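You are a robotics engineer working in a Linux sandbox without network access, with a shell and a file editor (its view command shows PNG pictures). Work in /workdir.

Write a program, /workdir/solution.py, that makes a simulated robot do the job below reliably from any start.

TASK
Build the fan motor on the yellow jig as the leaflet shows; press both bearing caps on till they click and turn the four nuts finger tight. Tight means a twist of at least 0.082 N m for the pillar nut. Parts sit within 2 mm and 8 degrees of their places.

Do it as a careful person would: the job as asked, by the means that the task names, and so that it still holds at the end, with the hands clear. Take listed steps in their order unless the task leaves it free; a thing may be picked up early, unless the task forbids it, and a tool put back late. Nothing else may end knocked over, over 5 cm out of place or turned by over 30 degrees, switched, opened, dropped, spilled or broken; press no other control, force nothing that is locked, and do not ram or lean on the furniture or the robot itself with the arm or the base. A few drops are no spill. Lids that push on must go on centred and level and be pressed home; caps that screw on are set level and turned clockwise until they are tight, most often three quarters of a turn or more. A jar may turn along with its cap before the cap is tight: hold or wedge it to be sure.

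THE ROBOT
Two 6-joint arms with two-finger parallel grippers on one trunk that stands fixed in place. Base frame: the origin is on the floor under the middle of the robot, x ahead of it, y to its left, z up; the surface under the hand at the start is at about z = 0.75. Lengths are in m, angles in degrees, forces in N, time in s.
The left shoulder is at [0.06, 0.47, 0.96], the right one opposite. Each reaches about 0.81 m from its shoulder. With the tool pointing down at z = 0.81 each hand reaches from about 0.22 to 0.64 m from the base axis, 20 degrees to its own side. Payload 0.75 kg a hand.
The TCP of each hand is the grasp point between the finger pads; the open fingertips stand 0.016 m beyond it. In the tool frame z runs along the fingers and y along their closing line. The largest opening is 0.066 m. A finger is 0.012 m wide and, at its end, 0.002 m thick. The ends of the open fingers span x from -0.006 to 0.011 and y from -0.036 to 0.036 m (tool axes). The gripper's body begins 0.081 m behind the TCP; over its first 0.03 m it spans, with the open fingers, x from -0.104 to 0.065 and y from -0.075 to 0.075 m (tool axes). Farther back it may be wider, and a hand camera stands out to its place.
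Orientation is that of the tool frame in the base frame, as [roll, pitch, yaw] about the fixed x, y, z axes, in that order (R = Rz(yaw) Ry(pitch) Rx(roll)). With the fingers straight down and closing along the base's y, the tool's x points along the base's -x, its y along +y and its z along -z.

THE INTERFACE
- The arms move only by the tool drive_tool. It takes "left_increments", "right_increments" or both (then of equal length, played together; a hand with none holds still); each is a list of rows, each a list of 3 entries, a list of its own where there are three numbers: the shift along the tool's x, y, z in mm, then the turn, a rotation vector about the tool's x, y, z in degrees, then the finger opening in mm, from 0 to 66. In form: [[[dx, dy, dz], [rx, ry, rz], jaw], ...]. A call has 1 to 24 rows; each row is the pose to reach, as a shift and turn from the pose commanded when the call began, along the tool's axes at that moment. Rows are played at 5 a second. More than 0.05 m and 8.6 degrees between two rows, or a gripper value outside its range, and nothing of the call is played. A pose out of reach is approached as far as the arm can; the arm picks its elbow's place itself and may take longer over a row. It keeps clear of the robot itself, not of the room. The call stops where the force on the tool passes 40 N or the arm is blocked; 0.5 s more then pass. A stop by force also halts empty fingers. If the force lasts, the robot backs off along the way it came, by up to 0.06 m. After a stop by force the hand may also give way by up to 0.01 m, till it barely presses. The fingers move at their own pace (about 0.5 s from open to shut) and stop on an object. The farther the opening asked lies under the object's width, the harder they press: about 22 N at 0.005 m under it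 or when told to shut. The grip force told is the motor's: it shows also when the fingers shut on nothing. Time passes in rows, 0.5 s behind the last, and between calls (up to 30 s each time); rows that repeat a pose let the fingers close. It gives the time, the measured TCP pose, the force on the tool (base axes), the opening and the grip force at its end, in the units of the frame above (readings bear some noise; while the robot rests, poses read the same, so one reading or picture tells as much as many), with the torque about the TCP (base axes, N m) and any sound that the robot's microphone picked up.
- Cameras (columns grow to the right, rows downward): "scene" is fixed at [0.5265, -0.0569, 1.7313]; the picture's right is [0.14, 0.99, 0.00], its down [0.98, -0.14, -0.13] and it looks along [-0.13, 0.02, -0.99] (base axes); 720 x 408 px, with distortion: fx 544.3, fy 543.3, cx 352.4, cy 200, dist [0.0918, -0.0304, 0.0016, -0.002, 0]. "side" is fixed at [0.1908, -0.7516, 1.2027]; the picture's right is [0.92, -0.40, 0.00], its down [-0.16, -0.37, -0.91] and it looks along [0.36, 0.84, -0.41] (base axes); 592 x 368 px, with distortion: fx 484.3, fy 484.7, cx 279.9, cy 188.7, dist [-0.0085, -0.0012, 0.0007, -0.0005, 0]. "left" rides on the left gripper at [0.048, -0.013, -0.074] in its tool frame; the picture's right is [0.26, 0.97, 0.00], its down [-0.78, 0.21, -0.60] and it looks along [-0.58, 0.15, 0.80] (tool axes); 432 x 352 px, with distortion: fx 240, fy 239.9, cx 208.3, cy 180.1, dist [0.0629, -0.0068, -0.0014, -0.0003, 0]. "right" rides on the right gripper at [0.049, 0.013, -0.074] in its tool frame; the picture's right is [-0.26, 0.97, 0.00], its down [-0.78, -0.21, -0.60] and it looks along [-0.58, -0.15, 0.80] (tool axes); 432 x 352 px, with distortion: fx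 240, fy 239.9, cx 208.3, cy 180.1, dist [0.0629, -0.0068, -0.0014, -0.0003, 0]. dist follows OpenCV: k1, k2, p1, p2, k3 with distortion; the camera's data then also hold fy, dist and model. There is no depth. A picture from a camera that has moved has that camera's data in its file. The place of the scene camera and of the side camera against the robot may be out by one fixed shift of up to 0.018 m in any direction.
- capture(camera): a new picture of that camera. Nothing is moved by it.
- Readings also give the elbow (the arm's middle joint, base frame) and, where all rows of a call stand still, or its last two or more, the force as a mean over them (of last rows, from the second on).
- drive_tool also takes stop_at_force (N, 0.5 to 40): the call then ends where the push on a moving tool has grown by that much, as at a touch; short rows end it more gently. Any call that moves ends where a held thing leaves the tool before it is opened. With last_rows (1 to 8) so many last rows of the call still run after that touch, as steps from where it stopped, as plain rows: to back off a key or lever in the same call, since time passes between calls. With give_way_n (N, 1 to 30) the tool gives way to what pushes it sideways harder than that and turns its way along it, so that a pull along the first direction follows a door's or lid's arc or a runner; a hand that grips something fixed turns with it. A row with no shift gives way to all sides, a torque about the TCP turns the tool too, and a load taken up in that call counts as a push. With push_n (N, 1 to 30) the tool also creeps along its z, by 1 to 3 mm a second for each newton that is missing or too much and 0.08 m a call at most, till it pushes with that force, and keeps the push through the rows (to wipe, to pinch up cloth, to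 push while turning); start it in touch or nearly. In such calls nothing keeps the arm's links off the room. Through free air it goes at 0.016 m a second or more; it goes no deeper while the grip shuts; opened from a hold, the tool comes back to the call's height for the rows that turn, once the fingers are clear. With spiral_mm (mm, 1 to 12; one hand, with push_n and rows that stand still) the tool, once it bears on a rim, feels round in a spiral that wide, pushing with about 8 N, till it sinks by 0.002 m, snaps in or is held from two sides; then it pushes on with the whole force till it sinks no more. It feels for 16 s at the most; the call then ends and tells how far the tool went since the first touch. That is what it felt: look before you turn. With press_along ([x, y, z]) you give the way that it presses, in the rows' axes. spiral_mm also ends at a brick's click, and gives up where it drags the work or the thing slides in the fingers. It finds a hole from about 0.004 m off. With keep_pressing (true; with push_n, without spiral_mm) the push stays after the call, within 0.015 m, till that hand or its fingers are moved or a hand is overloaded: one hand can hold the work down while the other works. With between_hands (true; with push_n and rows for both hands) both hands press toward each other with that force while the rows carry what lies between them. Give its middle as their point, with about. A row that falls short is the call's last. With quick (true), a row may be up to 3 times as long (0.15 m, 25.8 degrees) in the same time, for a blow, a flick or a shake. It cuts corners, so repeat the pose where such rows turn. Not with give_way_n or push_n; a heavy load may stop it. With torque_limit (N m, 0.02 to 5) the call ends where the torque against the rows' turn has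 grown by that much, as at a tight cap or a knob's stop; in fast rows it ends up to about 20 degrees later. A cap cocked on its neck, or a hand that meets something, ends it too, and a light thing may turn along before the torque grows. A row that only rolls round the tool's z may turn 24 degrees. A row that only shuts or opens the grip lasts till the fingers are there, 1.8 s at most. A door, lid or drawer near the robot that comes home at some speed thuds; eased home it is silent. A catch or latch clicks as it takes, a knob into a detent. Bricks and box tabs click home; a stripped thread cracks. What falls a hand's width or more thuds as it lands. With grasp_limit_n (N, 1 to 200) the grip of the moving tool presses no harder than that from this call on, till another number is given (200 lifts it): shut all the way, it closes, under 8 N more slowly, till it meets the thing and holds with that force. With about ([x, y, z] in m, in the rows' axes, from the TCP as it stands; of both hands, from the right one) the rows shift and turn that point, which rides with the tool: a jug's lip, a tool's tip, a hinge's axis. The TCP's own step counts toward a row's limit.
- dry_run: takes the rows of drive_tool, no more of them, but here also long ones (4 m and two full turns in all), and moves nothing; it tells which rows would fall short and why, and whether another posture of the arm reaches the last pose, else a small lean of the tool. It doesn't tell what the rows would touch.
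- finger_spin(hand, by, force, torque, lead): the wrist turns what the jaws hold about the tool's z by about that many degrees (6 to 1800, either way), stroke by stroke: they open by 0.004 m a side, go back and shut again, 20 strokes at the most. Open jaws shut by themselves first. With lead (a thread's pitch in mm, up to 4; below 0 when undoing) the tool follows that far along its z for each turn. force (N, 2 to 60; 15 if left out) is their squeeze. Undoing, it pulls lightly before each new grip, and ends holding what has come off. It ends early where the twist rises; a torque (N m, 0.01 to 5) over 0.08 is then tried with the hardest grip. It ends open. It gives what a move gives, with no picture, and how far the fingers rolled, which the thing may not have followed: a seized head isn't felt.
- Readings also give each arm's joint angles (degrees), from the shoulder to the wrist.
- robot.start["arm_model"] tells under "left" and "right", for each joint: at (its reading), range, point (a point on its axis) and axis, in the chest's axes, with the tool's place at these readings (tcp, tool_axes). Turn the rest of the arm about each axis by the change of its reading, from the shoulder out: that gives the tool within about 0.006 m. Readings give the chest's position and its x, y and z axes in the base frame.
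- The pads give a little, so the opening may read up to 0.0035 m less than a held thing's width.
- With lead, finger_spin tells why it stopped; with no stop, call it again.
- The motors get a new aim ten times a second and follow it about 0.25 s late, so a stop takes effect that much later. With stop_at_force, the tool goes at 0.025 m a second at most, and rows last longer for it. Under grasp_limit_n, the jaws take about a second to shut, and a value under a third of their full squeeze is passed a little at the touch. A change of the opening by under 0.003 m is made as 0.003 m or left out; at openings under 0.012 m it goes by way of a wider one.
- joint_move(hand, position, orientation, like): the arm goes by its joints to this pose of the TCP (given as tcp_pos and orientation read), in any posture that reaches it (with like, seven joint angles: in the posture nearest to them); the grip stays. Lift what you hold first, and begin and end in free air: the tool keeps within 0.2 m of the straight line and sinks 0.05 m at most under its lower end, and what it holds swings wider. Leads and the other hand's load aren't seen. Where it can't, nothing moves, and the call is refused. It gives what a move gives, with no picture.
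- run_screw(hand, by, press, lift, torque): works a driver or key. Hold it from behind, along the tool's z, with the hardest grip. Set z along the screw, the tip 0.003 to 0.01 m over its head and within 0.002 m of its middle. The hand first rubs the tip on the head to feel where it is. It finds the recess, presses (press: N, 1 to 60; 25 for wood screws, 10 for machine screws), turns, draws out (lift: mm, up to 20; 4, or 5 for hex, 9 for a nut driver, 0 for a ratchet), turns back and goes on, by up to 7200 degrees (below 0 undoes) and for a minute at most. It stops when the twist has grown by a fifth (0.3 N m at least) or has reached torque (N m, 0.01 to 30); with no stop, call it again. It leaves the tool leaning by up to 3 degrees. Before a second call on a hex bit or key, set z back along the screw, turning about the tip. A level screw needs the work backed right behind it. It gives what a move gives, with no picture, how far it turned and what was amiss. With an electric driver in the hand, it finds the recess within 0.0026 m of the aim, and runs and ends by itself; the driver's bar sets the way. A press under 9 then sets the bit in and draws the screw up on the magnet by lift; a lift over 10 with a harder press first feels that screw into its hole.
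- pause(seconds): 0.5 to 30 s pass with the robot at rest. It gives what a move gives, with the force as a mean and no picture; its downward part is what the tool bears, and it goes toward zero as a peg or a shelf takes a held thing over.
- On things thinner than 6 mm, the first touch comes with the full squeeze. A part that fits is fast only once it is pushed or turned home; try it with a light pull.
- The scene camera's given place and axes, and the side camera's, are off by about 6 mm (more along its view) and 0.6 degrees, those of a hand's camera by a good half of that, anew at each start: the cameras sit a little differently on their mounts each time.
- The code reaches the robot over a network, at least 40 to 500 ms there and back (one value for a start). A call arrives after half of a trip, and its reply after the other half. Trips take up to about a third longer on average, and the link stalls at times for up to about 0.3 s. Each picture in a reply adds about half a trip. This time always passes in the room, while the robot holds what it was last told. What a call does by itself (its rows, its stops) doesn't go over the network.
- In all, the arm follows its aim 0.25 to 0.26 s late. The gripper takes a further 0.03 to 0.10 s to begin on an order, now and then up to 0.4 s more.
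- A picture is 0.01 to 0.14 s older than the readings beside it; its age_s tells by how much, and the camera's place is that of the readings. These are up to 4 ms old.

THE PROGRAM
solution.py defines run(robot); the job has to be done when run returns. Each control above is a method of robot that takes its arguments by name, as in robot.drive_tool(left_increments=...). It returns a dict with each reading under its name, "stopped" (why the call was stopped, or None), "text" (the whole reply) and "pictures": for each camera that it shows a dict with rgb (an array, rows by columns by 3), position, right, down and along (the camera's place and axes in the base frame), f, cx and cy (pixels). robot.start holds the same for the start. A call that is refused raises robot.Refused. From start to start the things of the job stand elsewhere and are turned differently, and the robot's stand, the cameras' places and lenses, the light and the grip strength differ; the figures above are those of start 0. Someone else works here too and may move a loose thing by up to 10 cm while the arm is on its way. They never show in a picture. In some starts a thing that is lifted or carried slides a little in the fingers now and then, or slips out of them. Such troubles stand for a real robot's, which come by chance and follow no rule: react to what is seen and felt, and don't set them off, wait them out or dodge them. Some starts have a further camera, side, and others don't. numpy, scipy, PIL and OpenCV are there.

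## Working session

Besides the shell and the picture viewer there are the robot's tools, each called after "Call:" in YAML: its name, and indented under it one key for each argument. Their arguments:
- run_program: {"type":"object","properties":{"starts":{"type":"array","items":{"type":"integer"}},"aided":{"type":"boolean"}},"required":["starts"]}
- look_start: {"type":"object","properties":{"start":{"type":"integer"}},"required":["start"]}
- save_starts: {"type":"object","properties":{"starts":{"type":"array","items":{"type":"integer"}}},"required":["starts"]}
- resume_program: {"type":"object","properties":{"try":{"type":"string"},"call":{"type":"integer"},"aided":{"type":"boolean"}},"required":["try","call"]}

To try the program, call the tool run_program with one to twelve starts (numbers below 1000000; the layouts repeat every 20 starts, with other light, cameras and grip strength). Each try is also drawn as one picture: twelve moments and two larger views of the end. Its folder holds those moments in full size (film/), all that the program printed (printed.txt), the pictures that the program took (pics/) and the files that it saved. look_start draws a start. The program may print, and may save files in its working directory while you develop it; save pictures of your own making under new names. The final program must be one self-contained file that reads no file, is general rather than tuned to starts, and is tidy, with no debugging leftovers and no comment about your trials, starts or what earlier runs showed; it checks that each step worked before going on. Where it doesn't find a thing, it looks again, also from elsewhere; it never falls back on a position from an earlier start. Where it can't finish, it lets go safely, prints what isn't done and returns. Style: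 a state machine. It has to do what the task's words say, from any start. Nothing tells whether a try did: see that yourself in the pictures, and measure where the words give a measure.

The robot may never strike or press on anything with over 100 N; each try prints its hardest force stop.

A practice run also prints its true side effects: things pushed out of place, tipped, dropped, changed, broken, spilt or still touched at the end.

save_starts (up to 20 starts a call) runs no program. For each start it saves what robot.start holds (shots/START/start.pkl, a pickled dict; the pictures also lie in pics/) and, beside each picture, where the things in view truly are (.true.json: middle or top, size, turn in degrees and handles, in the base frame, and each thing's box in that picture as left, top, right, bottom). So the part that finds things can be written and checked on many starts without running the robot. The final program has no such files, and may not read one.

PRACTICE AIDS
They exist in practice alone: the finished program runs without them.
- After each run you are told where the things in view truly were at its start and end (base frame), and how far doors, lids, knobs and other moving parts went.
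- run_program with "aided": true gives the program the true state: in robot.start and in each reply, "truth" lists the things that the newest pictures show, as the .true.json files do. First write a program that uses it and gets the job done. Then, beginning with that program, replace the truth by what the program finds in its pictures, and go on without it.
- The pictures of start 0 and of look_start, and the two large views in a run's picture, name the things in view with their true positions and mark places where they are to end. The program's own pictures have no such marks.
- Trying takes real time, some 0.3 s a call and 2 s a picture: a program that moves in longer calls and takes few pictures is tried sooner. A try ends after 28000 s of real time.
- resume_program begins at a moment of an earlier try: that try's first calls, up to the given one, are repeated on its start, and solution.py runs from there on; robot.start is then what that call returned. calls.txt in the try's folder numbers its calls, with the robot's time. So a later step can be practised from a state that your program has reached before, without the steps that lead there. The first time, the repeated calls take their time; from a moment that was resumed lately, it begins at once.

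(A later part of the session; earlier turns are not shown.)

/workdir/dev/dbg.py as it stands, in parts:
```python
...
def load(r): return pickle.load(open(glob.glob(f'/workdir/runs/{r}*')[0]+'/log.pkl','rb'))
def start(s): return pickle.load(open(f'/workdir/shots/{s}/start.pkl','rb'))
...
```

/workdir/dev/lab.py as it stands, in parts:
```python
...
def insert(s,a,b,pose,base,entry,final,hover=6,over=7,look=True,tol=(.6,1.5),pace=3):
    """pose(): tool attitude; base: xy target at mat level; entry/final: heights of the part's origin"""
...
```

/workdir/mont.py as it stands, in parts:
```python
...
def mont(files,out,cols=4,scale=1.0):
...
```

```bash
cd /workdir; cat src/d_parts.py src/e_plan.py
```

```text
ROD_PITCH, ROD_RADIUS, ROD_TOP, JIG_TOP = 22.5, 2.25, 95.3, 23.8


def jig_shape():
    s = Shape(3).block(50.3, 6.8, 0, JIG_TOP).ring(6.3, JIG_TOP)
    for at in corners(ROD_PITCH):
        s.wall(ROD_RADIUS, JIG_TOP, ROD_TOP - 3, at).slab(ROD_RADIUS, JIG_TOP, ROD_TOP, at=at)
    return s


def plate(z0, z1, hole=0., corner=5.4, bore=2.9):
    s = Shape(2).block(29.05, corner, z0, z1, hole)
    for at in corners(ROD_PITCH):
        s.ring(bore, z1, at)
    return s


def nut_shape():
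    s = Shape().ring(2.35, 17.8)
    tips = [Rz(60 * k) @ [6.83, 0, 0] for k in range(6)]
    for a, b in zip(tips, np.roll(tips, 1, 0)):
        s.line(a, b).line(a + 17.8 * UP, b + 17.8 * UP).line(a, a + 17.8 * UP)
    return s.slab(5.9, 0, 17.8).hull([a * .98 + z * UP for a in tips for z in (.1, 17.7)])


SHAPES = {
    'jig': jig_shape(),
    'rear bell': plate(0, 19.5, 25.2).slab(29, 0, 3.7, 5.4, 4.8).ring(25.2, 19.5).ring(25.2, 3.9).ring(8.45, 4.6),
    'front bell': plate(0, 19.8).ring(8.55, 21.5).ring(4.85, 19.8),
    'stator': plate(0, 19.7, corner=5, bore=2.8).slab(23, 19.7, 27, hole=18),
    'armature': Shape(2).tube(17.5, 0, 21.7).wall(3.55, 21.7, 94.5).ring(2.4, 96.9).slab(3.5, 21.7, 96),
    'bush': Shape().ring(6.6, 10.4).ring(4, 10.4).wall(7.25, 3, 8).ring(6.6, 0).slab(6.6, 0, 10.4).slab(7.25, 2.5, 8.5),
    'felt': Shape().tube(11.4, 0, 7.1, 7.8).ring(7.8, 0),
    'cap': Shape().tube(14.7, 0, 12.6, 5.75),
    'spacer': Shape().tube(7.5, 0, 13, 4.4),
    'washer': Shape().tube(6.4, 0, 2.2, 3.3),
    'nut': nut_shape(),
}
def hand_skin(gap):
    finger = FINGER_SKIN + [0, gap / 2, 0]
    return np.r_[finger, finger * [1, -1, 1], HAND_SKIN]


OPEN_HAND = cKDTree(hand_skin(OPEN))
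HAND_SKETCH = OPEN_HAND.data[np.unique((OPEN_HAND.data // 14).astype(int), axis=0, return_index=True)[1]]


def apart(one, other):
    """The least distance between two hands at these poses, up to 60 mm."""
    (R, p), (A, b) = one, other
    if np.linalg.norm(p - b) > 520:
        return 60.
    return min(OPEN_HAND.query((HAND_SKETCH @ R.T + p - b) @ A, distance_upper_bound=60)[0].min(), 60.)


def ease(q):
    """How well the arm moves at these joint angles: 1 is at ease, below 0 it is too near a limit or a singularity."""
    return min(1, (q[2] - 33) / 14, (q[4] - 14) / 14, (122 - q[4]) / 10, (66 - q[1]) / 4,
               (165 - abs(q[3])) / 20, (165 - abs(q[5])) / 20)


def lookout(arm, point, worker, bodies):
    """A pose from which a hand's camera sees a point from the side while the other hand goes through some poses."""
    eye, (A, b) = arm.mount.p, worker[0]
    across = unit((point - A @ eye - b)[:2])
    choices = []
    for heading, tilt, away, dip in product(bearing(point - arm.shoulder) + np.arange(-50, 51, 10), (15, 25, 35, 45, 55),
                                            (140, 155, 170, 190, 220), (0, 12, 22)):
        R = attitude(heading, tilt)
        ray = R @ arm.mount.R @ [0, -np.sin(np.radians(dip)), np.cos(np.radians(dip))]
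        p = point - ray * away - R @ eye
        choices.append((away / 60 + 2 * abs(unit(ray[:2]) @ across) + abs(ray[2] + .45) * 2 + dip / 60, R, p))
    for _, R, p in sorted(choices, key=lambda c: c[0]):
        if (ease(arm.joints(R, p)) > .3 and all(apart((R, p), pose) > 20 for pose in worker)
                and clearance(R, p, OPEN, bodies) > 20):
            return R, p
```

```bash
cd /workdir; cat dev/lab.py
```

```text
"""experiment helpers on top of core (true map)"""
import pickle,sys,os,time,glob
from core import *
import core
np.set_printoptions(precision=2,suppress=True,linewidth=200)
MAT=758.
class Tap:
    """counts and logs calls"""
    def __init__(s,robot,n=0): s.r=robot; s.n=n; s.log=[]; s.start=robot.start; s.Refused=robot.Refused
    def __getattr__(s,k):
        if k.startswith('__') or k in('r','n','log'): raise AttributeError(k)
        f=getattr(s.r,k)
        def g(**kw):
            o=f(**kw); s.n+=1
            extra=[l for l in o['text'].split('\n') if not l.startswith(('clock','left_','right_','chest','stops so','stopped in','left joints','right joints'))]
            if k!='capture':
                n=kw.get('hand') or ('left' if 'left_increments' in kw else 'right')
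                print(s.n,k[:5],n[0],len(kw.get(n+'_increments',())),o['clock'],np.array(o[n+'_tcp_pos'])*1000,o[n+'_joint angles'],o[n+'_wrist_force'],o[n+'_finger_gap'],file=open('trace.txt','a'))
            if k!='capture' and (extra or o['stopped']): print('   !!',s.n,k,str(o['stopped'])[:90],extra)
            s.log.append((s.n,k,kw,{a:b for a,b in o.items() if a not in('text','arm_model')})); return o
        return g
def true_map():
    W={}
    def add(name,kind,x,y,z=0): W[name]=Body(SHAPES[kind],p=(x,y,MAT+z),name=name)
    add('jig','jig',520.2,-60)
    for n,x,y,z in [('front bell',475,-195,0),('rear bell',475,75,0),('stator',585,75,10.1),('armature',595,165,34.3),('spacer',595,215,0)]: add(n,n,x,y,z)
    for k,x,y,y2 in (('bush',455,155,-275),('felt',455,208,-328),('cap',515,175,-295)): add(k+'L',k,x,y); add(k+'R',k,x,y2)
    for k in range(4): add('washer%d'%k,'washer',570,-175-48*k,10.4); add('nut%d'%k,'nut',620,-175-48*k,1.8)
    s=Shape(8); c=[(114.1,307.5),(-114.1,307.5),(-114.1,-307.5),(114.1,-307.5)]
    for k in range(4): s.line((*c[k],3.7),(*c[k-1],3.7))
    W['tray']=Body(s,p=(535.2,-57,MAT),name='tray')
    W['block']=Body(Shape(2).block(17.66,1.01,0,30.9),p=(595,165,MAT),name='block')
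    return W
def draw(view,bodies,others=(),s=2,crop=None,gamma=.7,span=2,flip=True):
    im=cv2.resize((255*(view.rgb[...,::-1]/255.)**gamma).astype(np.uint8),None,fx=s,fy=s,interpolation=cv2.INTER_CUBIC)
    if bodies:
      e=Edges(view,bodies,others).seek(span); r=e.misses()
      for uv,w,m in zip(e.uv,e.weight/np.maximum(e.share,1e-6),r):
        c=(0,255,0) if w>.3 and abs(m)<.7 else ((0,255,255) if w>.3 else (255,0,255))
        cv2.circle(im,tuple(np.round((uv+.5)*s-.5).astype(int)),0 if s<3 else 1,c,-1)
    if crop is not None:
        x,y,w,h=[int(v*s) for v in crop]; x=max(0,min(x,im.shape[1]-w)); y=max(0,min(y,im.shape[0]-h)); im=im[y:y+h,x:x+w]
    return np.ascontiguousarray(im[::-1,::-1]) if flip else im
class Lab:
    def __init__(s,robot):
        s.t=Tap(robot); s.W=true_map(); s.L=Arm(s.t,'left'); s.R=Arm(s.t,'right'); s.held={}
        for a in (s.L,s.R):
            v=a.look(robot.start['pictures'][a.name]); B=list(s.W.values())
            search([(v,B)],v.tool,tries=800); e=fit([(v,B)],[v.tool],spans=(4,3,2,1.5)); a.learn(v)
            print(a.name,'mount',a.mount.p,round(a.mount_match,2),'match',round(e[0].agreement()[0],2))
        [a.jump(a.joints(a.pose()[0],a.pose()[1]+8*UP)) for a in (s.L,s.R)]
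    def see(s,a,loose=(),tag='',quiet=False):
        v=a.look(); B=[b for b in s.W.values()]; free=[v.tool]
        for h in s.held.values(): 
            if h[0] is not a: h[1].parent=Frame(*h[0].pose())
        if a.name in s.held:
            h=s.held[a.name][1]; h.parent=v.tool
        fixed=[b for b in B if v.tool not in b.chain() and b not in loose]
        search([(v,fixed)],v.tool,others=B,tries=60)
        for b in loose: search([(v,[b])],b,others=B,tries=100)
        e=fit([(v,B)],free+list(loose),spans=(3,2,1.5))[0]
        d=v.tool.offset(); a.learn(v)
        if not quiet: print(s.t.n,'see',tag,round(e.agreement()[0],2),'surprise',d[:3],np.degrees(d[3:]),*[(b.name,round(e.agreement(b)[0],2)) for b in loose])
        cv2.imwrite('o%03d_%s.png'%(s.t.n,tag),draw(v,B)); return v
    def err(s,a,tag=''):
        R,p=a.pose(); A,b=a.pose(a.goal)
        print(s.t.n,tag,'err',p-b,to_rv(R@A.T),'dq',a.q-a.goal,'F',a.force,'gap',round(a.gap,1))
    def save(s,tag='end'):
        r,log=s.t.r,s.t.log; pickle.dump(log,open('log.pkl','wb'))
        st,rf=s.t.start,s.t.Refused; s.t.r=s.t.start=s.t.Refused=None; s.t.log=[]
        pickle.dump(s,open('state_%s.pkl'%tag,'wb')); s.t.r,s.t.log,s.t.start,s.t.Refused=r,log,st,rf; print('SAVED',tag,s.t.n)
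def resume(robot,run,tag='end'):
    s=pickle.load(open(glob.glob('/workdir/runs/%s*'%run)[0]+'/state_%s.pkl'%tag,'rb')); s.t.r=robot; s.t.start=robot.start; s.t.Refused=robot.Refused
    for a in (s.L,s.R):
        if not hasattr(a,'weight'): a.weight=0.
    for b in s.W.values():
        k=b.name.rstrip('LR0123')
        if k in SHAPES: b.shape=SHAPES[k]
    return s
def grasp_pose(b,heading,tilt,height,depth=3):
    """pad point (depth mm behind the tips) on the part's axis at this height"""
    R=attitude(heading,tilt); return R,b.world()[1]+height*UP-R@[5.5,0,16.1-depth]
def carry(b,R,p):
    """tool pose that puts held body b at (R,p)"""
    A=R@b.R.T; return A,p-A@b.p
def where(a,b):
    R,p=a.pose(); return R@b.R,R@b.p+p
def centre(a):
    a.sense=np.zeros(6); a.goal=a.q; return a.drive([a.command(a.q,0)])
def settle(a,R,p,tol=(.5,.8),back=8,tries=4,**kw):
    if np.linalg.norm(a.pose()[1]-p)>back+8: a.go(R,p+(back+3)*UP,pace=10)
    n=a.robot.n; e=a.settle(R,p,tol[0],tol[1],back,tries); print(a.robot.n,'settle',(a.robot.n-n)//2,e); return e
def sink(a,mm,n=3): return a.follow([a.goal+a.way*mm*t for t in np.linspace(0,1,n+1)[1:]])
def pick(s,a,name,heading,tilt,height,width,x=5.9,tol=(1,1),lift=40,weight=0,**kw):
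    b=s.W[name]; R=attitude(heading,tilt); P=lambda:b.world()[1]+height*UP-R@[x,0,16.1]
    now=a.pose(); 
    if now[1][2]<900: a.go(now[0],np.r_[now[1][:2],915],pace=25)
    a.swing(R,np.r_[P()[:2],915],jaw=min(66,width+14)); a.go(R,P()+25*UP,pace=25)
    s.see(a,[b.loosen((2,2,.01),(.01,.01,3))],tag='pre')
    settle(a,R,P(),tol); a.grip(0,**kw); print('gap',a.gap,a.reply[a.name+'_finger_force'],a.force)
    b.move_to(Frame(*a.pose())); b.p[1]=0; s.held[a.name]=(a,b); p0=b.p.copy(); a.goal=a.q; a.weight=weight
    (lift(a) if callable(lift) else a.go(R,a.pose()[1]+lift*UP,pace=8)); s.see(a,[b.loosen((1,.3,1),(2,4,2))],tag='up'); print('in hand',p0,b.p,to_rv(b.world()[0]))
    return b
def let_go(s,a,jaw):
    b=s.held.pop(a.name)[1]; b.parent=Frame(*a.pose()); b.move_to(None); a.weight=0; a.drive([a.head_for(a.goal)]); a.grip(jaw); return b
def rise(a,z=915,jaw=None):
    R,p=a.pose(a.goal)
    if p[2]<z-3: a.go(R,np.r_[p[:2],z],pace=20,jaw=jaw)
def park(s,a):
    rise(a,890)
    if a.name=='left': a.swing(attitude(-65,40),np.array([465,55,885.]),jaw=66)
    else: a.swing(attitude(65,35),np.array([465,-170,885.]),jaw=66)
def away(s,a):
    rise(a,900); a.swing(attitude(30*a.side,25),np.array([400,-230*a.side,930.]))
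def both(s,a,b,tag,prior=((1,.4,1),(1.5,3,1.5))):
    """held part b seen by both hands"""
    o=s.L if a is s.R else s.R; v=a.look(); w=o.look(); B=list(s.W.values()); b.parent=v.tool; w.screens+=v.screens
    fixed=[x for x in B if x is not b]
    for u in (v,w): search([(u,fixed)],u.tool,others=B,tries=60); fit([(u,fixed)],[u.tool],others=B,spans=(3,2))
    p0,R0=b.p.copy(),b.R.copy(); b.loosen(*prior); search([(v,[b]),(w,[b])],b,others=B,tries=100)
    e=fit([(v,B),(w,B)],[v.tool,w.tool,b],spans=(3,2,1.5)); d=v.tool.offset(); a.learn(v); o.learn(w)
    print(s.t.n,'both',tag,*['%.2f/%.2f'%(x.agreement()[0],x.agreement(b)[0]) for x in e],'sur',d[:3],'slid',b.p-p0,to_rv(b.R@R0.T),'at',b.world()[1]-s.W['jig'].p,to_rv(b.world()[0]))
    c=lambda u:np.r_[u.project(b.world()[1])-[100,85],200,170]
    cv2.imwrite('o%03d_%s.png'%(s.t.n,tag),np.hstack([draw(u,B,s=4,crop=c(u)) for u in (v,w)])); return v,w
def level(b,heading=None):
    """upright pose for a held round part with the tool at this heading"""
    up=b.R[:,2]; y=unit(np.array([0,1,0.])-up*up[1]); x=np.cross(y,up)
    return Rz(heading)@np.c_[x,y,up].T
def wiggle(a,R,p,radii=(1,1.6,2.2),n=7):
    a.follow([a.joints(R,p+r*np.array([np.cos(t),np.sin(t),0])) for r in radii for t in np.arange(n)*2*np.pi/n]+[a.joints(R,p)])
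def insert(s,a,b,pose,base,entry,final,hover=6,over=7,look=True,tol=(.6,1.5),pace=3):
    """pose(): tool attitude; base: xy target at mat level; entry/final: heights of the part's origin"""
    T=lambda z:(pose(),base+z*UP-pose()@b.p)
    for k in range(2):
        settle(a,*T(entry+hover),tol=tol,back=8)
        if look: both(s,a,b,'hov')
        e=where(a,b)[1]-base
        if np.hypot(*e[:2])<tol[0]+.2: break
    z=max(entry-over,final-2)
    sink(a,entry+hover-z,int((entry+hover-z)/pace)+1); e=where(a,b)[1]-base; print(s.t.n,'down',e,'want',z,a.force)
    if e[2]>z+(entry-z)*.6:
        wiggle(a,*T(z)); e=where(a,b)[1]-base; print(s.t.n,'wiggled',e,a.force)
        if e[2]>z+(entry-z)*.6: return False
    if z>final-2: a.follow(a.line(*T(final-2),6)); e=where(a,b)[1]-base; print(s.t.n,'home',e,'want',final,a.force)
    return True
def check(s,b,tag,prior=((2,2,2),(4,4,.01)),arms=None):
    V=[a.look() for a in arms or (s.L,s.R)]; B=list(s.W.values()); fixed=[x for x in B if x is not b]
    if len(V)>1: V[0].screens,V[1].screens=V[0].screens+V[1].screens,V[0].screens+V[1].screens
    for u in V: search([(u,fixed)],u.tool,others=B,tries=60); fit([(u,fixed)],[u.tool],others=B,spans=(3,2))
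    b.loosen(*prior); search([(u,[b]) for u in V],b,others=B,tries=200)
    e=fit([(u,B) for u in V],[u.tool for u in V]+[b],spans=(3,2,1.5))
    for u in V: u.arm.learn(u)
    print(s.t.n,'check',tag,*['%.2f/%.2f'%(x.agreement()[0],x.agreement(b)[0]) for x in e],'at',b.world()[1]-s.W['jig'].p,to_rv(b.world()[0]))
    c=lambda u:np.r_[u.project(b.world()[1]+5*UP)-[60,50],120,100]
    cv2.imwrite('o%03d_%s.png'%(s.t.n,tag),np.hstack([draw(u,B,s=5,crop=c(u)) for u in V]))
def drop_in(s,a,b,heading,z,width,final,down=4):
    J=s.W['jig'].p; T=lambda z:(level(b,heading),np.r_[s.W['rear bell'].p[:2],J[2]+z]-level(b,heading)@b.p)
    rise(a,885); a.go(*T(112),pace=20); s.see(a,[b.loosen((1,.3,1),(2,4,2))],tag='over',quiet=True)
    a.go(*T(z+14),pace=12); both(s,a,b,'hov')
    settle(a,*T(z)); print('F',a.force); sink(a,down); print('F',a.force,where(a,b)[1]-J); both(s,a,b,'low')
    let_go(s,a,width+4); a.go(a.pose(a.goal)[0],a.pose(a.goal)[1]+45*UP,pace=8); a.grip(45)
    b.R=np.eye(3); b.p=J+final*UP; check(s,b,b.name)
STIFF=np.array([1.5,4.3,4.2,1.4,1.2,1.])
def press(s,a,b,heading,tilt,gap=18):
    A=attitude(heading,tilt); top=b.world()[1]+12.6*UP
    settle(a,A,top+2*UP-A@[10.9,0,16.1],tol=(1,1.5)); sink(a,2); q=a.q; c=a.aim
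    give=-np.degrees(a.forward(q)[2][2])/1000/STIFF; last=0
    for F in (6,11,16,21,26,31):
        a.drive([c+give*f for f in np.linspace(last,F,3)[1:]]); last=F; A,p=a.pose()
        print(s.t.n,F,a.force,p+A@[10.9,0,16.1]-top,[k for k in a.reply if not k.startswith(('left','right','chest'))][3:])
        if 'heard' in a.reply or a.force[2]>33: break
    a.drive([c+give*f for f in np.linspace(last,0,3)[1:]]); a.go(A,p+25*UP,pace=8)
def ferry(s,name,tilt,h,foot,lift=45,t2=22):
    L,R,W=s.L,s.R,s.W
    away(s,R)
    b=pick(s,L,name,0,tilt,h,58,lift=lift,tol=(1.2,1.2))
    spot=np.array([365,0,750.+foot])
    A,p=carry(b,np.eye(3),spot)
    L.go(A,p+55*UP,pace=20); L.go(A,p+8*UP,pace=10); s.see(L,[b.loosen((1,.3,1),(2,4,2))],tag='ferry'); A,p=carry(b,np.eye(3),spot)
    L.go(A,p-3*UP,pace=3); s.err(L,'set'); print(where(L,b)[1]); let_go(s,L,66); s.err(L,'open'); b.R=Rz(bearing(b.R[:,0]))
    rise(L,850); check(s,b,'ferried',(1.5,(3,3,3)),[L]); park(s,L)
    return pick(s,R,name,0,t2,h,58,lift=45,tol=(1.2,1.2))

def haul(a,shifts,pace=8):
    """move the TCP by these shifts without raising the shoulder: the hand yaws instead"""
    R,p=a.pose(a.goal); b=s_b=None; q1=a.goal[1]; yaw=0; path=[]
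    for d in shifts:
        n=int(np.linalg.norm(d)/pace)+1
        for k in range(n):
            p=p+d/n
            while a.joints(Rz(yaw)@R,p)[1]<q1 and abs(yaw)<70: yaw-=.25*a.side
            q=a.joints(Rz(yaw)@R,p); q[1]=q1; path.append(q)
    a.follow(path); print('hauled',yaw,a.q,a.goal,a.pose()[1],a.force)
def watch(s,a,point,worker):
    t=time.time(); R,p=lookout(a,point,worker,[b for b in s.W.values() if b.parent is None]); print('lookout',bearing(R[:,2]).round(),(180-slant(R)).round(),p.round(),round(time.time()-t,2))
    A,b=a.pose(a.goal); z=max(b[2],p[2],925); rise(a,z); a.swing(R,np.r_[p[:2],z],jaw=66); a.go(R,p,pace=25)
def thread(s,a,o,b,heading,final,jaw,tol=.4,first=True):
    W=s.W; J=W['jig'].p; m=W['armature']
    def axis(z): R,p=m.world(); return p+R[:,2]*(J[2]+z-p[2])
    top=m.world()[1][2]+96.9-J[2]
    T=lambda z:(level(b,heading),axis(z)-level(b,heading)@b.p)
    a.go(a.pose(a.goal)[0],np.r_[a.pose()[1][:2],T(160)[1][2]],pace=20); a.go(*T(160),pace=20); both(s,a,b,'over',((1,.4,1),(2,4,2)))
    ok=insert(s,a,b,lambda:level(b,heading),np.r_[axis(top)[:2],J[2]],top,final,hover=4,over=8,tol=(tol,1.5)); print(ok)
    if ok:
        let_go(s,a,jaw); A,p=a.pose(a.goal); a.go(A,p+25*UP,pace=8); a.go(A,p+70*UP,pace=15,jaw=45); b.R=np.eye(3); b.p=axis(final); check(s,b,b.name,((1,1,2),(2,2,.01))); b.fix()
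    return ok
def gp(P,h,t,height,x): A=attitude(h,t); return A,P+height*UP-A@[x,0,16.1]
def best_heading(a,P,t,height,x,gaps,B,ups=(0,60)):
    out=[]
    for h in bearing(P-a.shoulder)+np.arange(-80,81,8):
        A,p=gp(P,h,t,height,x); e=min(ease(a.joints(A,p+z*UP)) for z in ups)
        if e>0: out.append((min(e,min(clearance(A,p,g,B) for g in gaps)/6)-abs(h-bearing(P-a.shoulder))/500,h))
    return max(out,default=(-9,0))
def plan(s,a,b,seat,height,x,width,tilts=range(16,52,4)):
    B=[o for o in s.W.values() if o is not b]; t0=time.time(); out=[]
    for t in tilts:
        u,v=best_heading(a,b.p,t,height,x,[width+12],B),best_heading(a,seat,t,height,x,[width,width+5],B); out.append((min(u[0],v[0])-t/400,t,u[1],v[1]))
    print('plan',np.array(max(out)),round(time.time()-t0,2)); return max(out)[1:]
def put_nut(s,b,c,tilts,h2=None,height=13):
    L,R,W=s.L,s.R,s.W; J=W['jig'].p; base=J+[*c,0]
    t,h1,h3=plan(s,R,b,base+92*UP,height,5.9,13,tilts); h2=h3 if h2 is None else h2
    T=lambda z:(level(b,h2),base+z*UP-level(b,h2)@b.p)
    rise(R,925); pick(s,R,b.name,0,t,height,13,lift=30,tol=(.8,.8))
    watch(s,L,base+95*UP,[T(z) for z in (95,88,150)]+[gp(base+90*UP,h,t,13,5.9) for h in (h2-30,h2-60,h2-90)])
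    R.go(R.pose(R.goal)[0],np.r_[R.pose()[1][:2],T(150)[1][2]],pace=20); R.swing(*T(150)); R.go(*T(112),pace=15); both(s,R,b,'over',((1,.4,1),(3,6,3)))
    for k in range(2):
        settle(R,*T(98),tol=(.4,1.5)); both(s,R,b,'hov'); e=where(R,b)[1]-base
        if np.hypot(*e[:2])<.6: break
    sink(R,9,4); print('sunk',where(R,b)[1]-base,R.force); both(s,R,b,'on')
    return t
```

```bash
cd /workdir; cat solution.py; ls runs; cat mont.py; ls shots/0; cat shots/0/*.true.json | head -c 3000
```

```text
import sys; sys.path.insert(0,'/workdir/dev')
from lab import *
def run(robot):
    s=resume(robot,'037'); L,R,W=s.L,s.R,s.W; J=W['jig'].p; b=W['nut0']; c=(-22.5,-22.5); base=J+[*c,0]
    t=put_nut(s,b,c,[25],100); s.save('on'); away(s,L)
    h0,h1=100,-20; z=92; a=R
    arc=lambda h0,h1,z,n:[a.joints(*gp(base+z*UP,h,t,13,5.9)) for h in np.linspace(h0,h1,n+1)[1:]]
    for k in range(28):
        if k: a.grip(0)
        a.follow(arc(h0,h1,z-1.5,17)); A,p=a.pose(); e=p+A@[5.9,0,16.1]-base-13*UP; F,T,g,lag=a.force,a.torque,a.gap,(a.q-a.aim)[5]
        if not k: let_go(s,a,20)
        else: a.grip(20)
        z=max(z-.26,86.2)
        a.follow(arc(h1,h0,z,17)); A,p=a.pose(); e2=p+A@[5.9,0,16.1]-base-13*UP
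        if k%4==3: a.jump(a.goal)
        print(k,'gap %.1f'%g,e.round(1),F,T,round(lag,2),'back',e2.round(1),a.torque[2],round((a.q-a.aim)[5],2))
        if k%3==0:
            b.R=Rz(h0); b.p=base+z*UP; s.see(a,[b.loosen((.3,.3,2),(1,1,15))],tag='n',quiet=True); print('   nut',b.p-base,bearing(b.R[:,0]).round(),a.reply['clock'])
        if k==17: s.save('near')
    s.save()
002_start2
003_start2
004_start2
004_start3
004_start8
005_start2
005_start8
006_start8
007_start8
008_start8
009_start8
010_start8
011_start8
012_start8
013_start10
013_start9
014_start9
015_start9
016_start9
017_start9
018_start9
019_start9
020_start9
021_start9
022_start9
023_start9
024_start9
025_start9
026_start9
027_start9
028_start9
029_start9
030_start9
031_start9
032_start9
033_start9
034_start9
035_start9
036_start9
037_start9
038_start9
import sys,cv2,numpy as np,glob,os
def mont(files,out,cols=4,scale=1.0):
    ims=[]
    for f in files:
        i=cv2.imread(f) if isinstance(f,str) else f
        if scale!=1: i=cv2.resize(i,None,fx=scale,fy=scale,interpolation=cv2.INTER_CUBIC)
        if isinstance(f,str): cv2.putText(i,os.path.basename(f)[:-4],(3,14),0,0.5,(0,255,255),1)
        ims.append(i)
    h=max(i.shape[0] for i in ims); w=max(i.shape[1] for i in ims)
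    rows=(len(ims)+cols-1)//cols
    M=np.zeros((rows*h,cols*w,3),np.uint8)
    for k,i in enumerate(ims): M[k//cols*h:k//cols*h+i.shape[0],k%cols*w:k%cols*w+i.shape[1]]=i
    cv2.imwrite(out,M)
if __name__=='__main__':
    mont(sys.argv[3:],'v/a.png',int(sys.argv[1]),float(sys.argv[2]))
pics
start.pklcat: 'shots/0/*.true.json': No such file or directory
```

View /workdir/start0/pics/000_scene.png

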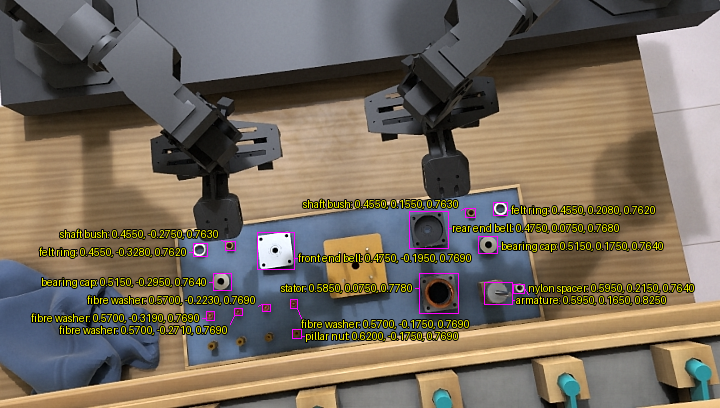

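```bash
cd /workdir; ls runs/022_start9 | head -30; ls shots/0/pics; du -sh runs; for r in 022 023 025; do echo == $r; cat runs/${r}_start9/printed.txt | cut -c1-220 | head -50; done
```

```text
calls.txt
film
film.png
log.pkl
o044_bell.png
o048_pre.png
o054_up.png
o057_over.png
o060_hov.png
o065_low.png
o070_bushL.png
pics
printed.txt
solution.py
state_end.pkl
000_left.json
000_left.png
000_left.true.json
000_right.json
000_right.png
000_right.true.json
000_scene.json
000_scene.png
000_scene.true.json
000_side.json
000_side.png
000_side.true.json
619M	runs
== 022
44 check bell 0.79/0.78 at [-0.29 -0.69 23.68] [0.01 0.05 0.06]
48 see pre 0.8 surprise [-0.78 -0.62 -0.16] [ 0.02 -0.05 -0.05] ('bushL', np.float64(0.68))
51 settle 1 [-0.47  0.02 -0.53]
gap 13.899999999999999 21.9 [-1.75  1.83  1.79]
54 see up 0.8 surprise [0.04 0.07 0.02] [0.03 0.03 0.03] ('bushL', np.float64(0.78))
in hand [12.42  0.   21.04] [11.72  0.05 20.91] [0.11 3.31 0.12]
60 both hov 0.76/0.78 0.77/0.68 sur [-0.24 -0.17 -0.19] slid [-0.22  0.01  0.47] [ 0.1  -0.24 -0.09] at [-0.7  -0.05 39.84] [ -0.31   0.06 -39.89]
62 settle 1 [-0.12 -0.15 -0.17]
F [ 1.4 -0.3  1.3]
F [-3.4  5.4  4.5] [ 0.14 -0.46 27.89]
65 both low 0.76/0.86 0.76/0.84 sur [-0.2   0.03  0.05] slid [ 0.   -0.    0.17] [-0.04  0.47  0.03] at [ 0.08 -0.36 27.34] [  0.5    0.19 -39.75]
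70 check bushL 0.76/0.59 0.79/0.93 at [-0.78 -0.56 27.59] [-0.48  1.72  0.  ]
SAVED end 70
== 023
74 see pre 0.81 surprise [-0.39 -0.05  0.07] [ 0.04  0.08 -0.07] ('feltL', np.float64(0.87))
77 settle 1 [0.01 0.22 0.09]
gap 19.7 5.4 [-1.35  1.61  1.73]
80 see up 0.67 surprise [-0.06  0.04  0.34] [-0.02 -0.02 -0.03] ('feltL', np.float64(0.52))
in hand [11.83  0.   20.78] [10.52  0.06 19.91] [-0.37  1.98 -0.31]
86 both hov 0.73/0.62 0.77/0.71 sur [ 0.12 -0.14 -0.01] slid [0.86 0.06 0.41] [ 0.52  0.97 -0.42] at [-0.94  1.06 42.43] [  0.03   1.6  -40.  ]
94 settle 4 [-0.09 -0.44  0.94]
F [ 2.6 -0.6  5.4]
F [-3.4  6.5 11. ] [-0.05 -1.34 31.09]
97 both low 0.60/0.30 0.73/0.60 sur [-0.31 -0.23  0.28] slid [-0.62  0.15  0.11] [ 0.13 -2.66 -0.09] at [ 0.19 -1.61 31.06] [ -1.29  -3.23 -40.14]
102 check feltL 0.68/0.67 0.77/0.89 at [-1.55  0.32 29.91] [ 0.51 -2.12  0.  ]
106 see pre 0.79 surprise [-0.18 -0.23 -0.09] [ 0.05  0.02 -0.02] ('capL', np.float64(0.79))
111 settle 2 [-0.29  0.21 -0.23]
gap 28.299999999999997 22.1 [-0.49 -0.01  2.95]
114 see up 0.81 surprise [-0.04  0.24  0.39] [-0.04 -0.05  0.  ] ('capL', np.float64(0.95))
in hand [11.74  0.   23.34] [11.87 -0.04 22.65] [-0.43  0.3   0.24]
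120 both hov 0.63/0.86 0.72/0.61 sur [-0.25  0.05  0.18] slid [-0.26  0.18  0.66] [ 0.16 -0.59 -0.12] at [-1.1   0.17 41.41] [ -0.1    0.15 -39.88]
128 settle 4 [ 0.83 -0.62  4.07]
F [-0.4  1.1  2.8]
F [-3.6  4.4  4.2] [ 0.46 -1.81 29.42]
131 both low 0.78/0.94 0.80/0.86 sur [-0.3  -0.19 -0.59] slid [-0.21 -0.1  -0.24] [-0.12  0.12  0.09] at [ 0.29 -1.62 28.92] [  0.58  -0.56 -39.94]
136 check capL 0.64/0.83 0.73/0.63 at [ 0.52 -0.72 29.06] [-0.51 -0.2  -0.  ]
SAVED end 136
== 025
   !! 137 drive_tool None ["left joints allow a turn about the tool's z of: [180.0, -170.0]"]
   !! 138 drive_tool None ["left joints allow a turn about the tool's z of: [180.0, -170.0]"]
   !! 141 joint_move None ['heard: snap']
142 settle 2 [-0.79 -0.1  -0.28]
   !! 143 drive_tool None ["left joints allow a turn about the tool's z of: [180.0, -170.0]"]
   !! 144 drive_tool None ["left joints allow a turn about the tool's z of: [180.0, -170.0]"]
144 6 [-3.6  5.  11.6] [-0.16 -0.62  1.32] ['pictures']
   !! 145 drive_tool None ["left joints allow a turn about the tool's z of: [180.0, -170.0]"]
145 11 [-0.9  1.5 17.5] [ 0.01 -0.4   1.22] ['pictures']
   !! 146 drive_tool None ["left joints allow a turn about the tool's z of: [180.0, -170.0]"]
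146 16 [ 1.6 -1.6 23.1] [ 0.08 -0.08  1.46] ['pictures']
   !! 147 drive_tool None ["left joints allow a turn about the tool's z of: [180.0, -170.0]"]
147 21 [-0.2  2.2 25.2] [0.09 0.15 1.69] ['pictures']
   !! 148 drive_tool None ["left joints allow a turn about the tool's z of: [180.0, -170.0]"]
148 26 [ 1.5  0.2 33.5] [0.01 0.47 1.65] ['pictures']
   !! 149 drive_tool None ["left joints allow a turn about the tool's z of: [180.0, -170.0]"]
   !! 150 drive_tool None ["left joints allow a turn about the tool's z of: [180.0, -170.0]"]
   !! 151 drive_tool None ["left joints allow a turn about the tool's z of: [180.0, -170.0]"]
   !! 152 drive_tool None ["left joints allow a turn about the tool's z of: [180.0, -170.0]"]
154 check pressed 0.66/0.84 0.74/0.66 at [ 0.6  -0.99 29.08] [-0.52  0.39  0.  ]
SAVED pressed 154
   !! 155 drive_tool None ["right joints allow a turn about the tool's z of: [170.0, -180.0]"]
   !! 156 drive_tool None ["left joints allow a turn about the tool's z of: [170.0, -170.0]"]
   !! 157 drive_tool None ["left joints allow a turn about the tool's z of: [210.0, -130.0]"]
   !! 158 drive_tool None ["left joints allow a turn about the tool's z of: [220.0, -120.0]"]
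159 see pre 0.76 surprise [ 0.21  0.24 -0.28] [ 0.09 -0.03 -0.11] ('stator', np.float64(0.85))
   !! 160 drive_tool None ["left joints allow a turn about the tool's z of: [220.0, -120.0]"]
164 settle 2 [0.49 0.54 0.55]
   !! 165 drive_tool None ["left joints allow a turn about the tool's z of: [220.0, -120.0]"]
gap 57.8 22.5 [-1.05  0.98  3.54]
   !! 166 drive_tool None ["left joints allow a turn about the tool's z of: [220.0, -120.0]"]
167 see up 0.71 surprise [0.07 0.53 0.5 ] [ 0.09 -0.04 -0.  ] ('stator', np.float64(0.75))
in hand [11.55  0.   25.59] [11.15  0.01 25.51] [1.99 0.03 0.45]
SAVED end 167
```

```bash
cd /workdir; cat > dev/s0.py <<'E'
import sys; sys.path.insert(0,'/workdir'); sys.path.insert(0,'/workdir/dev')
import pickle,cv2,numpy as np
from mont import mont
ims=[]
for s in range(20):
    st=pickle.load(open(f'shots/{s}/start.pkl','rb')); p=st['pictures']['scene']
    print(s,p['rgb'].shape,np.round(p['position'],2),np.round(p['along'],2),round(p['f']),list(st['pictures']))
    im=p['rgb'][...,::-1]; ims.append(cv2.resize(im,(400,int(400*im.shape[0]/im.shape[1])),interpolation=cv2.INTER_AREA))
mont(ims,'v/a.png',4)
E
python dev/s0.py
```

```text
0 (408, 720, 3) [ 0.53 -0.06  1.73] [-0.13  0.02 -0.99] 544 ['scene', 'right', 'left', 'side']
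1 (408, 720, 3) [ 0.26 -0.77  1.25] [ 0.26  0.83 -0.5 ] 544 ['scene', 'right', 'left', 'side']
2 (408, 720, 3) [ 0.14 -0.67  1.35] [ 0.45  0.69 -0.57] 519 ['scene', 'right', 'left', 'side']
3 (408, 720, 3) [ 0.21 -0.68  1.34] [ 0.3   0.76 -0.58] 476 ['scene', 'right', 'left', 'side']
4 (408, 720, 3) [ 0.54 -0.1   1.74] [-0.12  0.04 -0.99] 520 ['scene', 'right', 'left', 'side']
5 (408, 720, 3) [ 0.13 -0.67  1.32] [ 0.46  0.7  -0.55] 505 ['scene', 'right', 'left', 'side']
6 (408, 720, 3) [ 0.27 -0.75  1.35] [ 0.28  0.77 -0.57] 515 ['scene', 'right', 'left', 'side']
7 (408, 720, 3) [ 0.13 -0.76  1.13] [ 0.43  0.85 -0.31] 527 ['scene', 'right', 'left', 'side']
8 (408, 720, 3) [ 0.26 -0.82  1.08] [ 0.29  0.93 -0.25] 532 ['scene', 'right', 'left', 'side']
9 (408, 720, 3) [ 0.12 -0.62  1.4 ] [ 0.44  0.63 -0.64] 527 ['scene', 'right', 'left', 'side']
10 (408, 720, 3) [ 0.19 -0.7   1.37] [ 0.34  0.73 -0.59] 495 ['scene', 'right', 'left', 'side']
11 (408, 720, 3) [ 0.06 -0.72  1.12] [ 0.51  0.81 -0.29] 532 ['scene', 'right', 'left', 'side']
12 (408, 720, 3) [ 0.23 -0.79  1.16] [ 0.31  0.88 -0.35] 512 ['scene', 'right', 'left', 'side']
13 (408, 720, 3) [ 0.29 -0.05  1.72] [ 0.2  -0.01 -0.98] 522 ['scene', 'right', 'left', 'side']
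14 (408, 720, 3) [ 0.38 -0.65  1.47] [ 0.1   0.7  -0.71] 445 ['scene', 'right', 'left', 'side']
15 (408, 720, 3) [ 0.12 -0.67  1.33] [ 0.48  0.68 -0.55] 521 ['scene', 'right', 'left', 'side']
16 (408, 720, 3) [ 0.1  -0.73  1.12] [ 0.47  0.83 -0.29] 520 ['scene', 'right', 'left', 'side']
17 (408, 720, 3) [ 0.33 -0.74  1.37] [ 0.14  0.79 -0.59] 483 ['scene', 'right', 'left', 'side']
18 (408, 720, 3) [0.15 0.67 1.12] [ 0.38 -0.88 -0.29] 534 ['scene', 'right', 'left', 'side']
19 (408, 720, 3) [ 0.22 -0.82  1.07] [ 0.31  0.92 -0.26] 544 ['scene', 'right', 'left', 'side']
```

View /workdir/v/a.png

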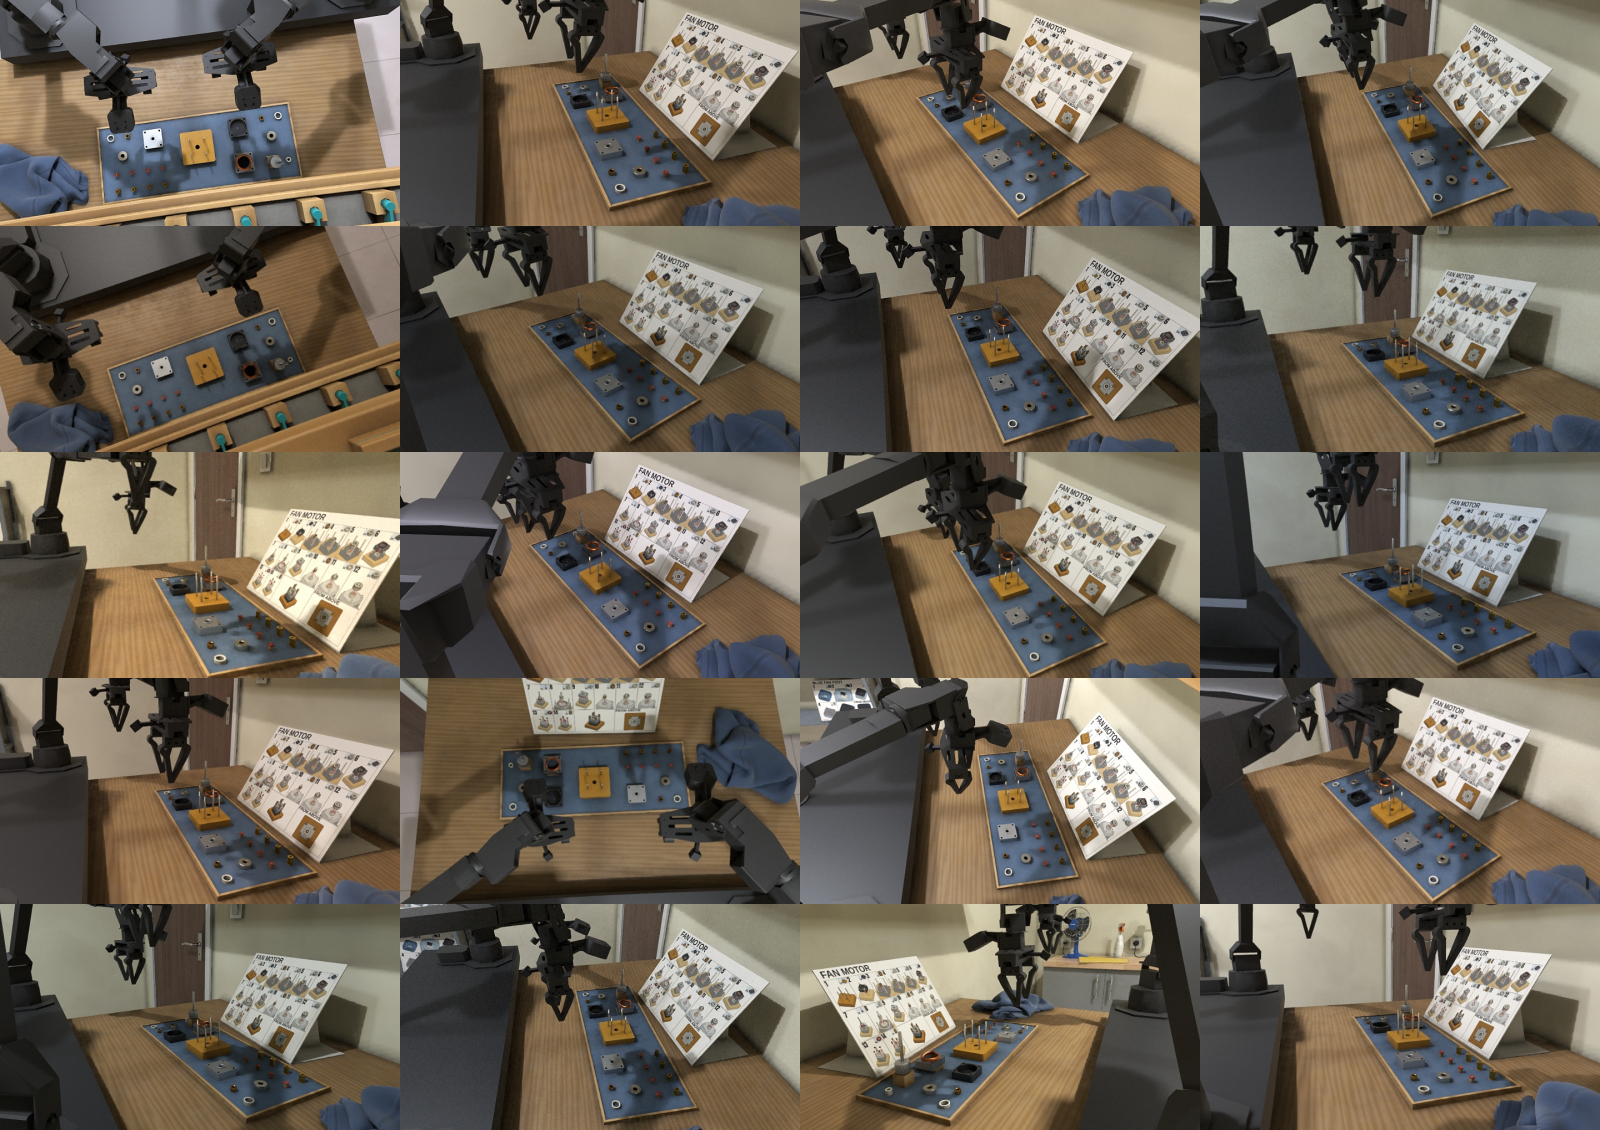

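```bash
cd /workdir; for r in 013 022 023 025 030 031 034 035 036 037; do echo == $r; tail -n +3 runs/${r}_start9/solution.py | cut -c1-330; done
```

```text
== 013
def ferry(s,name,tilt,h,foot):
    L,R,W=s.L,s.R,s.W
    away(s,R)
    b=pick(s,L,name,0,tilt,h,58,lift=45)
    spot=np.array([365,0,750.+foot])
    A,p=carry(b,np.eye(3),spot)
    L.go(A,p+55*UP,pace=20); L.go(A,p+8*UP,pace=10); s.see(L,[b.loosen((1,.3,1),(2,4,2))],tag='ferry'); A,p=carry(b,np.eye(3),spot)
    L.go(A,p-3*UP,pace=3); s.err(L,'set'); print(where(L,b)[1]); let_go(s,L,66); s.err(L,'open'); b.p[2]=spot[2]; b.R=Rz(bearing(b.R[:,0]))
    rise(L,860); park(s,L)
    return pick(s,R,name,0,22,h,58,lift=45)
def run(robot):
    s=Lab(robot); L,R,W=s.L,s.R,s.W; J=W['jig'].p
    b=ferry(s,'rear bell',22,10,0)
    A,p=carry(b,np.eye(3),J+112*UP)
    rise(R,p[2]); R.go(A,p,pace=20); s.see(R,[b.loosen((1,.3,1),(2,4,2))],tag='over')
    ok=insert(s,R,b,lambda:b.R.T,J,95.3,23.5)
    if ok:
        let_go(s,R,66); s.err(R,'open'); rise(R,850)
        b.R=np.eye(3); b.p=J+23.5*UP; s.see(R,[b.loosen(1,1)],tag='done'); print(b.p-J,to_rv(b.R))
    s.save()
== 022
def run(robot):
    s=resume(robot,'013_start9'); L,R,W=s.L,s.R,s.W; J=W['jig'].p
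    W['rear bell'].fix(); rise(R,900); R.swing(attitude(80,25),np.array([495,-135,905.]))
    check(s,W['rear bell'],'bell',(1,(.01,.01,2)),[R]); W['rear bell'].fix()
    b=pick(s,L,'bushL',-5,37,7.2,14.5,x=7.8,tol=(.7,.7))
    drop_in(s,L,b,-45,29.5,14.5,27)
    s.save()
== 023
def run(robot):
    s=resume(robot,'022'); L,R,W=s.L,s.R,s.W; J=W['jig'].p
    W['bushL'].fix()
    b=pick(s,L,'feltL',-5,37,5.8,23,x=7.8,tol=(.8,.7),grasp_limit_n=7)
    drop_in(s,L,b,-45,32,23,28,down=3); b.fix()
    b=pick(s,L,'capL',-5,37,10,29.4,x=7,tol=(.8,.7),grasp_limit_n=200)
    drop_in(s,L,b,-45,33,29.4,29,down=5); b.fix()
    s.save()
== 025
def run(robot):
    s=resume(robot,'023'); L,R,W=s.L,s.R,s.W; J=W['jig'].p
    L.grip(18); press(s,L,W['capL'],-45,37); rise(L,860); L.grip(45); check(s,W['capL'],'pressed'); W['capL'].fix()
    s.save('pressed')
    away(s,R); b=pick(s,L,'stator',0,29,11,58,lift=45,tol=(1.2,1.2)); s.save()
== 030
def run(robot):
    s=resume(robot,'025','pressed'); L,R,W=s.L,s.R,s.W
    away(s,R)
    def up(a):
        d=unit((a.shoulder-a.pose()[1])*[1,1,0]); haul(a,[30*UP,120*d])
    b=pick(s,L,'stator',0,50,11,58,lift=up,weight=3.6,tol=(1.2,1.2)); s.err(L,'hauled')
    A,p=L.pose(L.goal); L.go(A,p+25*UP); s.err(L,'lift')
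    spot=np.array([365,0,758.])
    A,p=carry(b,np.eye(3),spot)
    L.go(A,p+75*UP,pace=20); s.err(L,'over'); L.go(A,p+10*UP,pace=10); s.see(L,[b.loosen((1,.3,1),(2,4,2))],tag='ferry'); A,p=carry(b,np.eye(3),spot)
    L.go(A,p-3*UP,pace=3); s.err(L,'set'); print(where(L,b)[1]); let_go(s,L,66); s.err(L,'open'); b.R=Rz(bearing(b.R[:,0]))
    rise(L,850); check(s,b,'ferried',(1.5,(3,3,3)),[L]); park(s,L); s.save('ferried')
    pick(s,R,'stator',0,48,11,58,lift=45,weight=3.6,tol=(1.2,1.2)); s.err(R,'up'); s.save()
== 031
def run(robot):
    s=resume(robot,'030'); L,R,W=s.L,s.R,s.W; J=W['jig'].p; b=W['stator']
    A,p=carry(b,np.eye(3),J+125*UP)
    R.go(A,np.r_[R.pose()[1][:2],p[2]],pace=20); R.go(A,p,pace=20); s.err(R,'over')
    ok=insert(s,R,b,lambda:b.R.T,J,95.3,43.3); print(ok)
    if ok:
        let_go(s,R,66); rise(R,900); b.R=np.eye(3); b.p=J+43.3*UP; R.swing(attitude(80,25),np.array([495,-135,905.])); check(s,b,'stator',((1,1,2),(1,1,2))); b.fix()
        s.save('stator')
        b=pick(s,L,'armature',-30,55,70,8,x=5.9,lift=50,weight=2.,tol=(1,1.5)); s.err(L,'up')
    s.save()
== 034
def run(robot):
    s=resume(robot,'033','over'); L,R,W=s.L,s.R,s.W; J=W['jig'].p; a=W['armature']; b=W['spacer']
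    top=a.world()[0]@[0,0,96.9]+a.world()[1]; base=np.r_[top[:2],J[2]]; e=top[2]-J[2]
    T=lambda z:(level(b,-45),base+z*UP-level(b,-45)@b.p)
    R.go(R.pose(R.goal)[0],R.pose(R.goal)[1]+[0,-40,0],pace=20)
    watch(s,R,top,[T(z) for z in (139,160,100,64)])
    ok=insert(s,L,b,lambda:level(b,-45),base,e,66,hover=5,over=8,tol=(.5,1.5)); print(ok)
    both(s,L,b,'down')
    if ok:
        let_go(s,L,22); A,p=L.pose(L.goal); L.go(A,p+90*UP,pace=10); b.R=np.eye(3); b.p=base+64.3*UP; check(s,b,'spacer',((1,1,2),(1,1,.01))); b.fix()
    s.save()
== 035
def run(robot):
    s=resume(robot,'034'); L,R,W=s.L,s.R,s.W; J=W['jig'].p; a=W['armature']
    A=attitude(0,28); wk=[(A,J+(z+10)*UP-A@PINCH) for z in (95,150,63)]
    rise(L,935); watch(s,L,J+100*UP,wk)
    b=pick(s,R,'front bell',0,28,10,58,lift=45,weight=.6); s.err(R,'up')
    base=np.r_[W['stator'].p[:2],J[2]]; top=a.world()[0]@[0,0,96.9]+a.world()[1]
    A,p=carry(b,np.eye(3),base+150*UP)
    R.go(A,np.r_[R.pose()[1][:2],p[2]],pace=20); R.go(A,p,pace=20); both(s,R,b,'over')
    settle(R,*carry(b,np.eye(3),np.r_[top[:2],J[2]+128]),tol=(1,1.5)); sink(R,14,4); s.err(R,'shaft'); s.save('shaft')
    ok=insert(s,R,b,lambda:b.R.T,base,95.3,63); print(ok)
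    if ok:
        let_go(s,R,66); rise(R,925); b.R=np.eye(3); b.p=base+63*UP; check(s,b,'front',((1,1,2),(1,1,2))); b.fix(); check(s,a,'arm',((.5,.5,.5),(1,1,.01))); a.fix()
    s.save()
== 036
def run(robot):
    s=resume(robot,'035'); L,R,W=s.L,s.R,s.W; J=W['jig'].p; a=W['armature']
    A=attitude(42,28); wk=[(A,J+(z+6)*UP-A@PINCH) for z in (139,160,110,83)]
    B=[W[k] for k in ('jig','front bell')]
    print([round(clearance(A,J+(83+5)*UP-A@[7,0,16.1],g,B),1) for g in (19,27,34)])
    watch(s,L,J+130*UP,wk)
    b=pick(s,R,'bushR',20,28,5,14.5,x=7,lift=45)
    if thread(s,R,L,b,42,83.3,20):
        s.save('bush')
        b=pick(s,R,'feltR',20,28,4,23,x=7,lift=45,grasp_limit_n=2)
        if thread(s,R,L,b,42,85,28,tol=.8):
            R.grip(45,grasp_limit_n=200); s.save('felt')
            b=pick(s,R,'capR',20,28,7,29.4,x=7,lift=45)
            thread(s,R,L,b,42,84.5,35,tol=.6)
    s.save()
== 037
def run(robot):
    s=resume(robot,'036'); L,R,W=s.L,s.R,s.W; J=W['jig'].p
    R.grip(18); press(s,R,W['capR'],42,28); rise(R,900); R.grip(45); check(s,W['capR'],'pressed'); W['capR'].fix(); s.save('pressed')
    for k,c in enumerate([(22.5,22.5),(-22.5,22.5),(22.5,-22.5),(-22.5,-22.5)]):
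        b=W['washer%d'%k]; base=J+[*c,0]
        t,h1,h2=plan(s,R,b,base+88*UP,-.5,7.5,13)
        T=lambda z:(level(b,h2),base+z*UP-level(b,h2)@b.p)
        rise(R,925); pick(s,R,b.name,h1,t,-.5,13,x=7.5,lift=30,tol=(.8,.7))
        watch(s,L,base+95*UP,[T(z) for z in (95,88,155)])
        R.go(R.pose(R.goal)[0],np.r_[R.pose()[1][:2],T(155)[1][2]],pace=20); R.go(*T(155),pace=20); R.go(*T(112),pace=15); both(s,R,b,'over',((1,.4,1),(3,6,3)))
        ok=insert(s,R,b,lambda:level(b,h2),base,95.3,90,hover=4,over=7,tol=(.5,1.5)); print(ok)
        if not ok: break
        let_go(s,R,19); A,p=R.pose(R.goal); R.go(A,p+70*UP,pace=10); b.R=np.eye(3); b.p=base+83.6*UP; check(s,b,b.name,((1,1,2),(2,2,.01))); b.fix(); s.save('w%d'%k)
    s.save()
```

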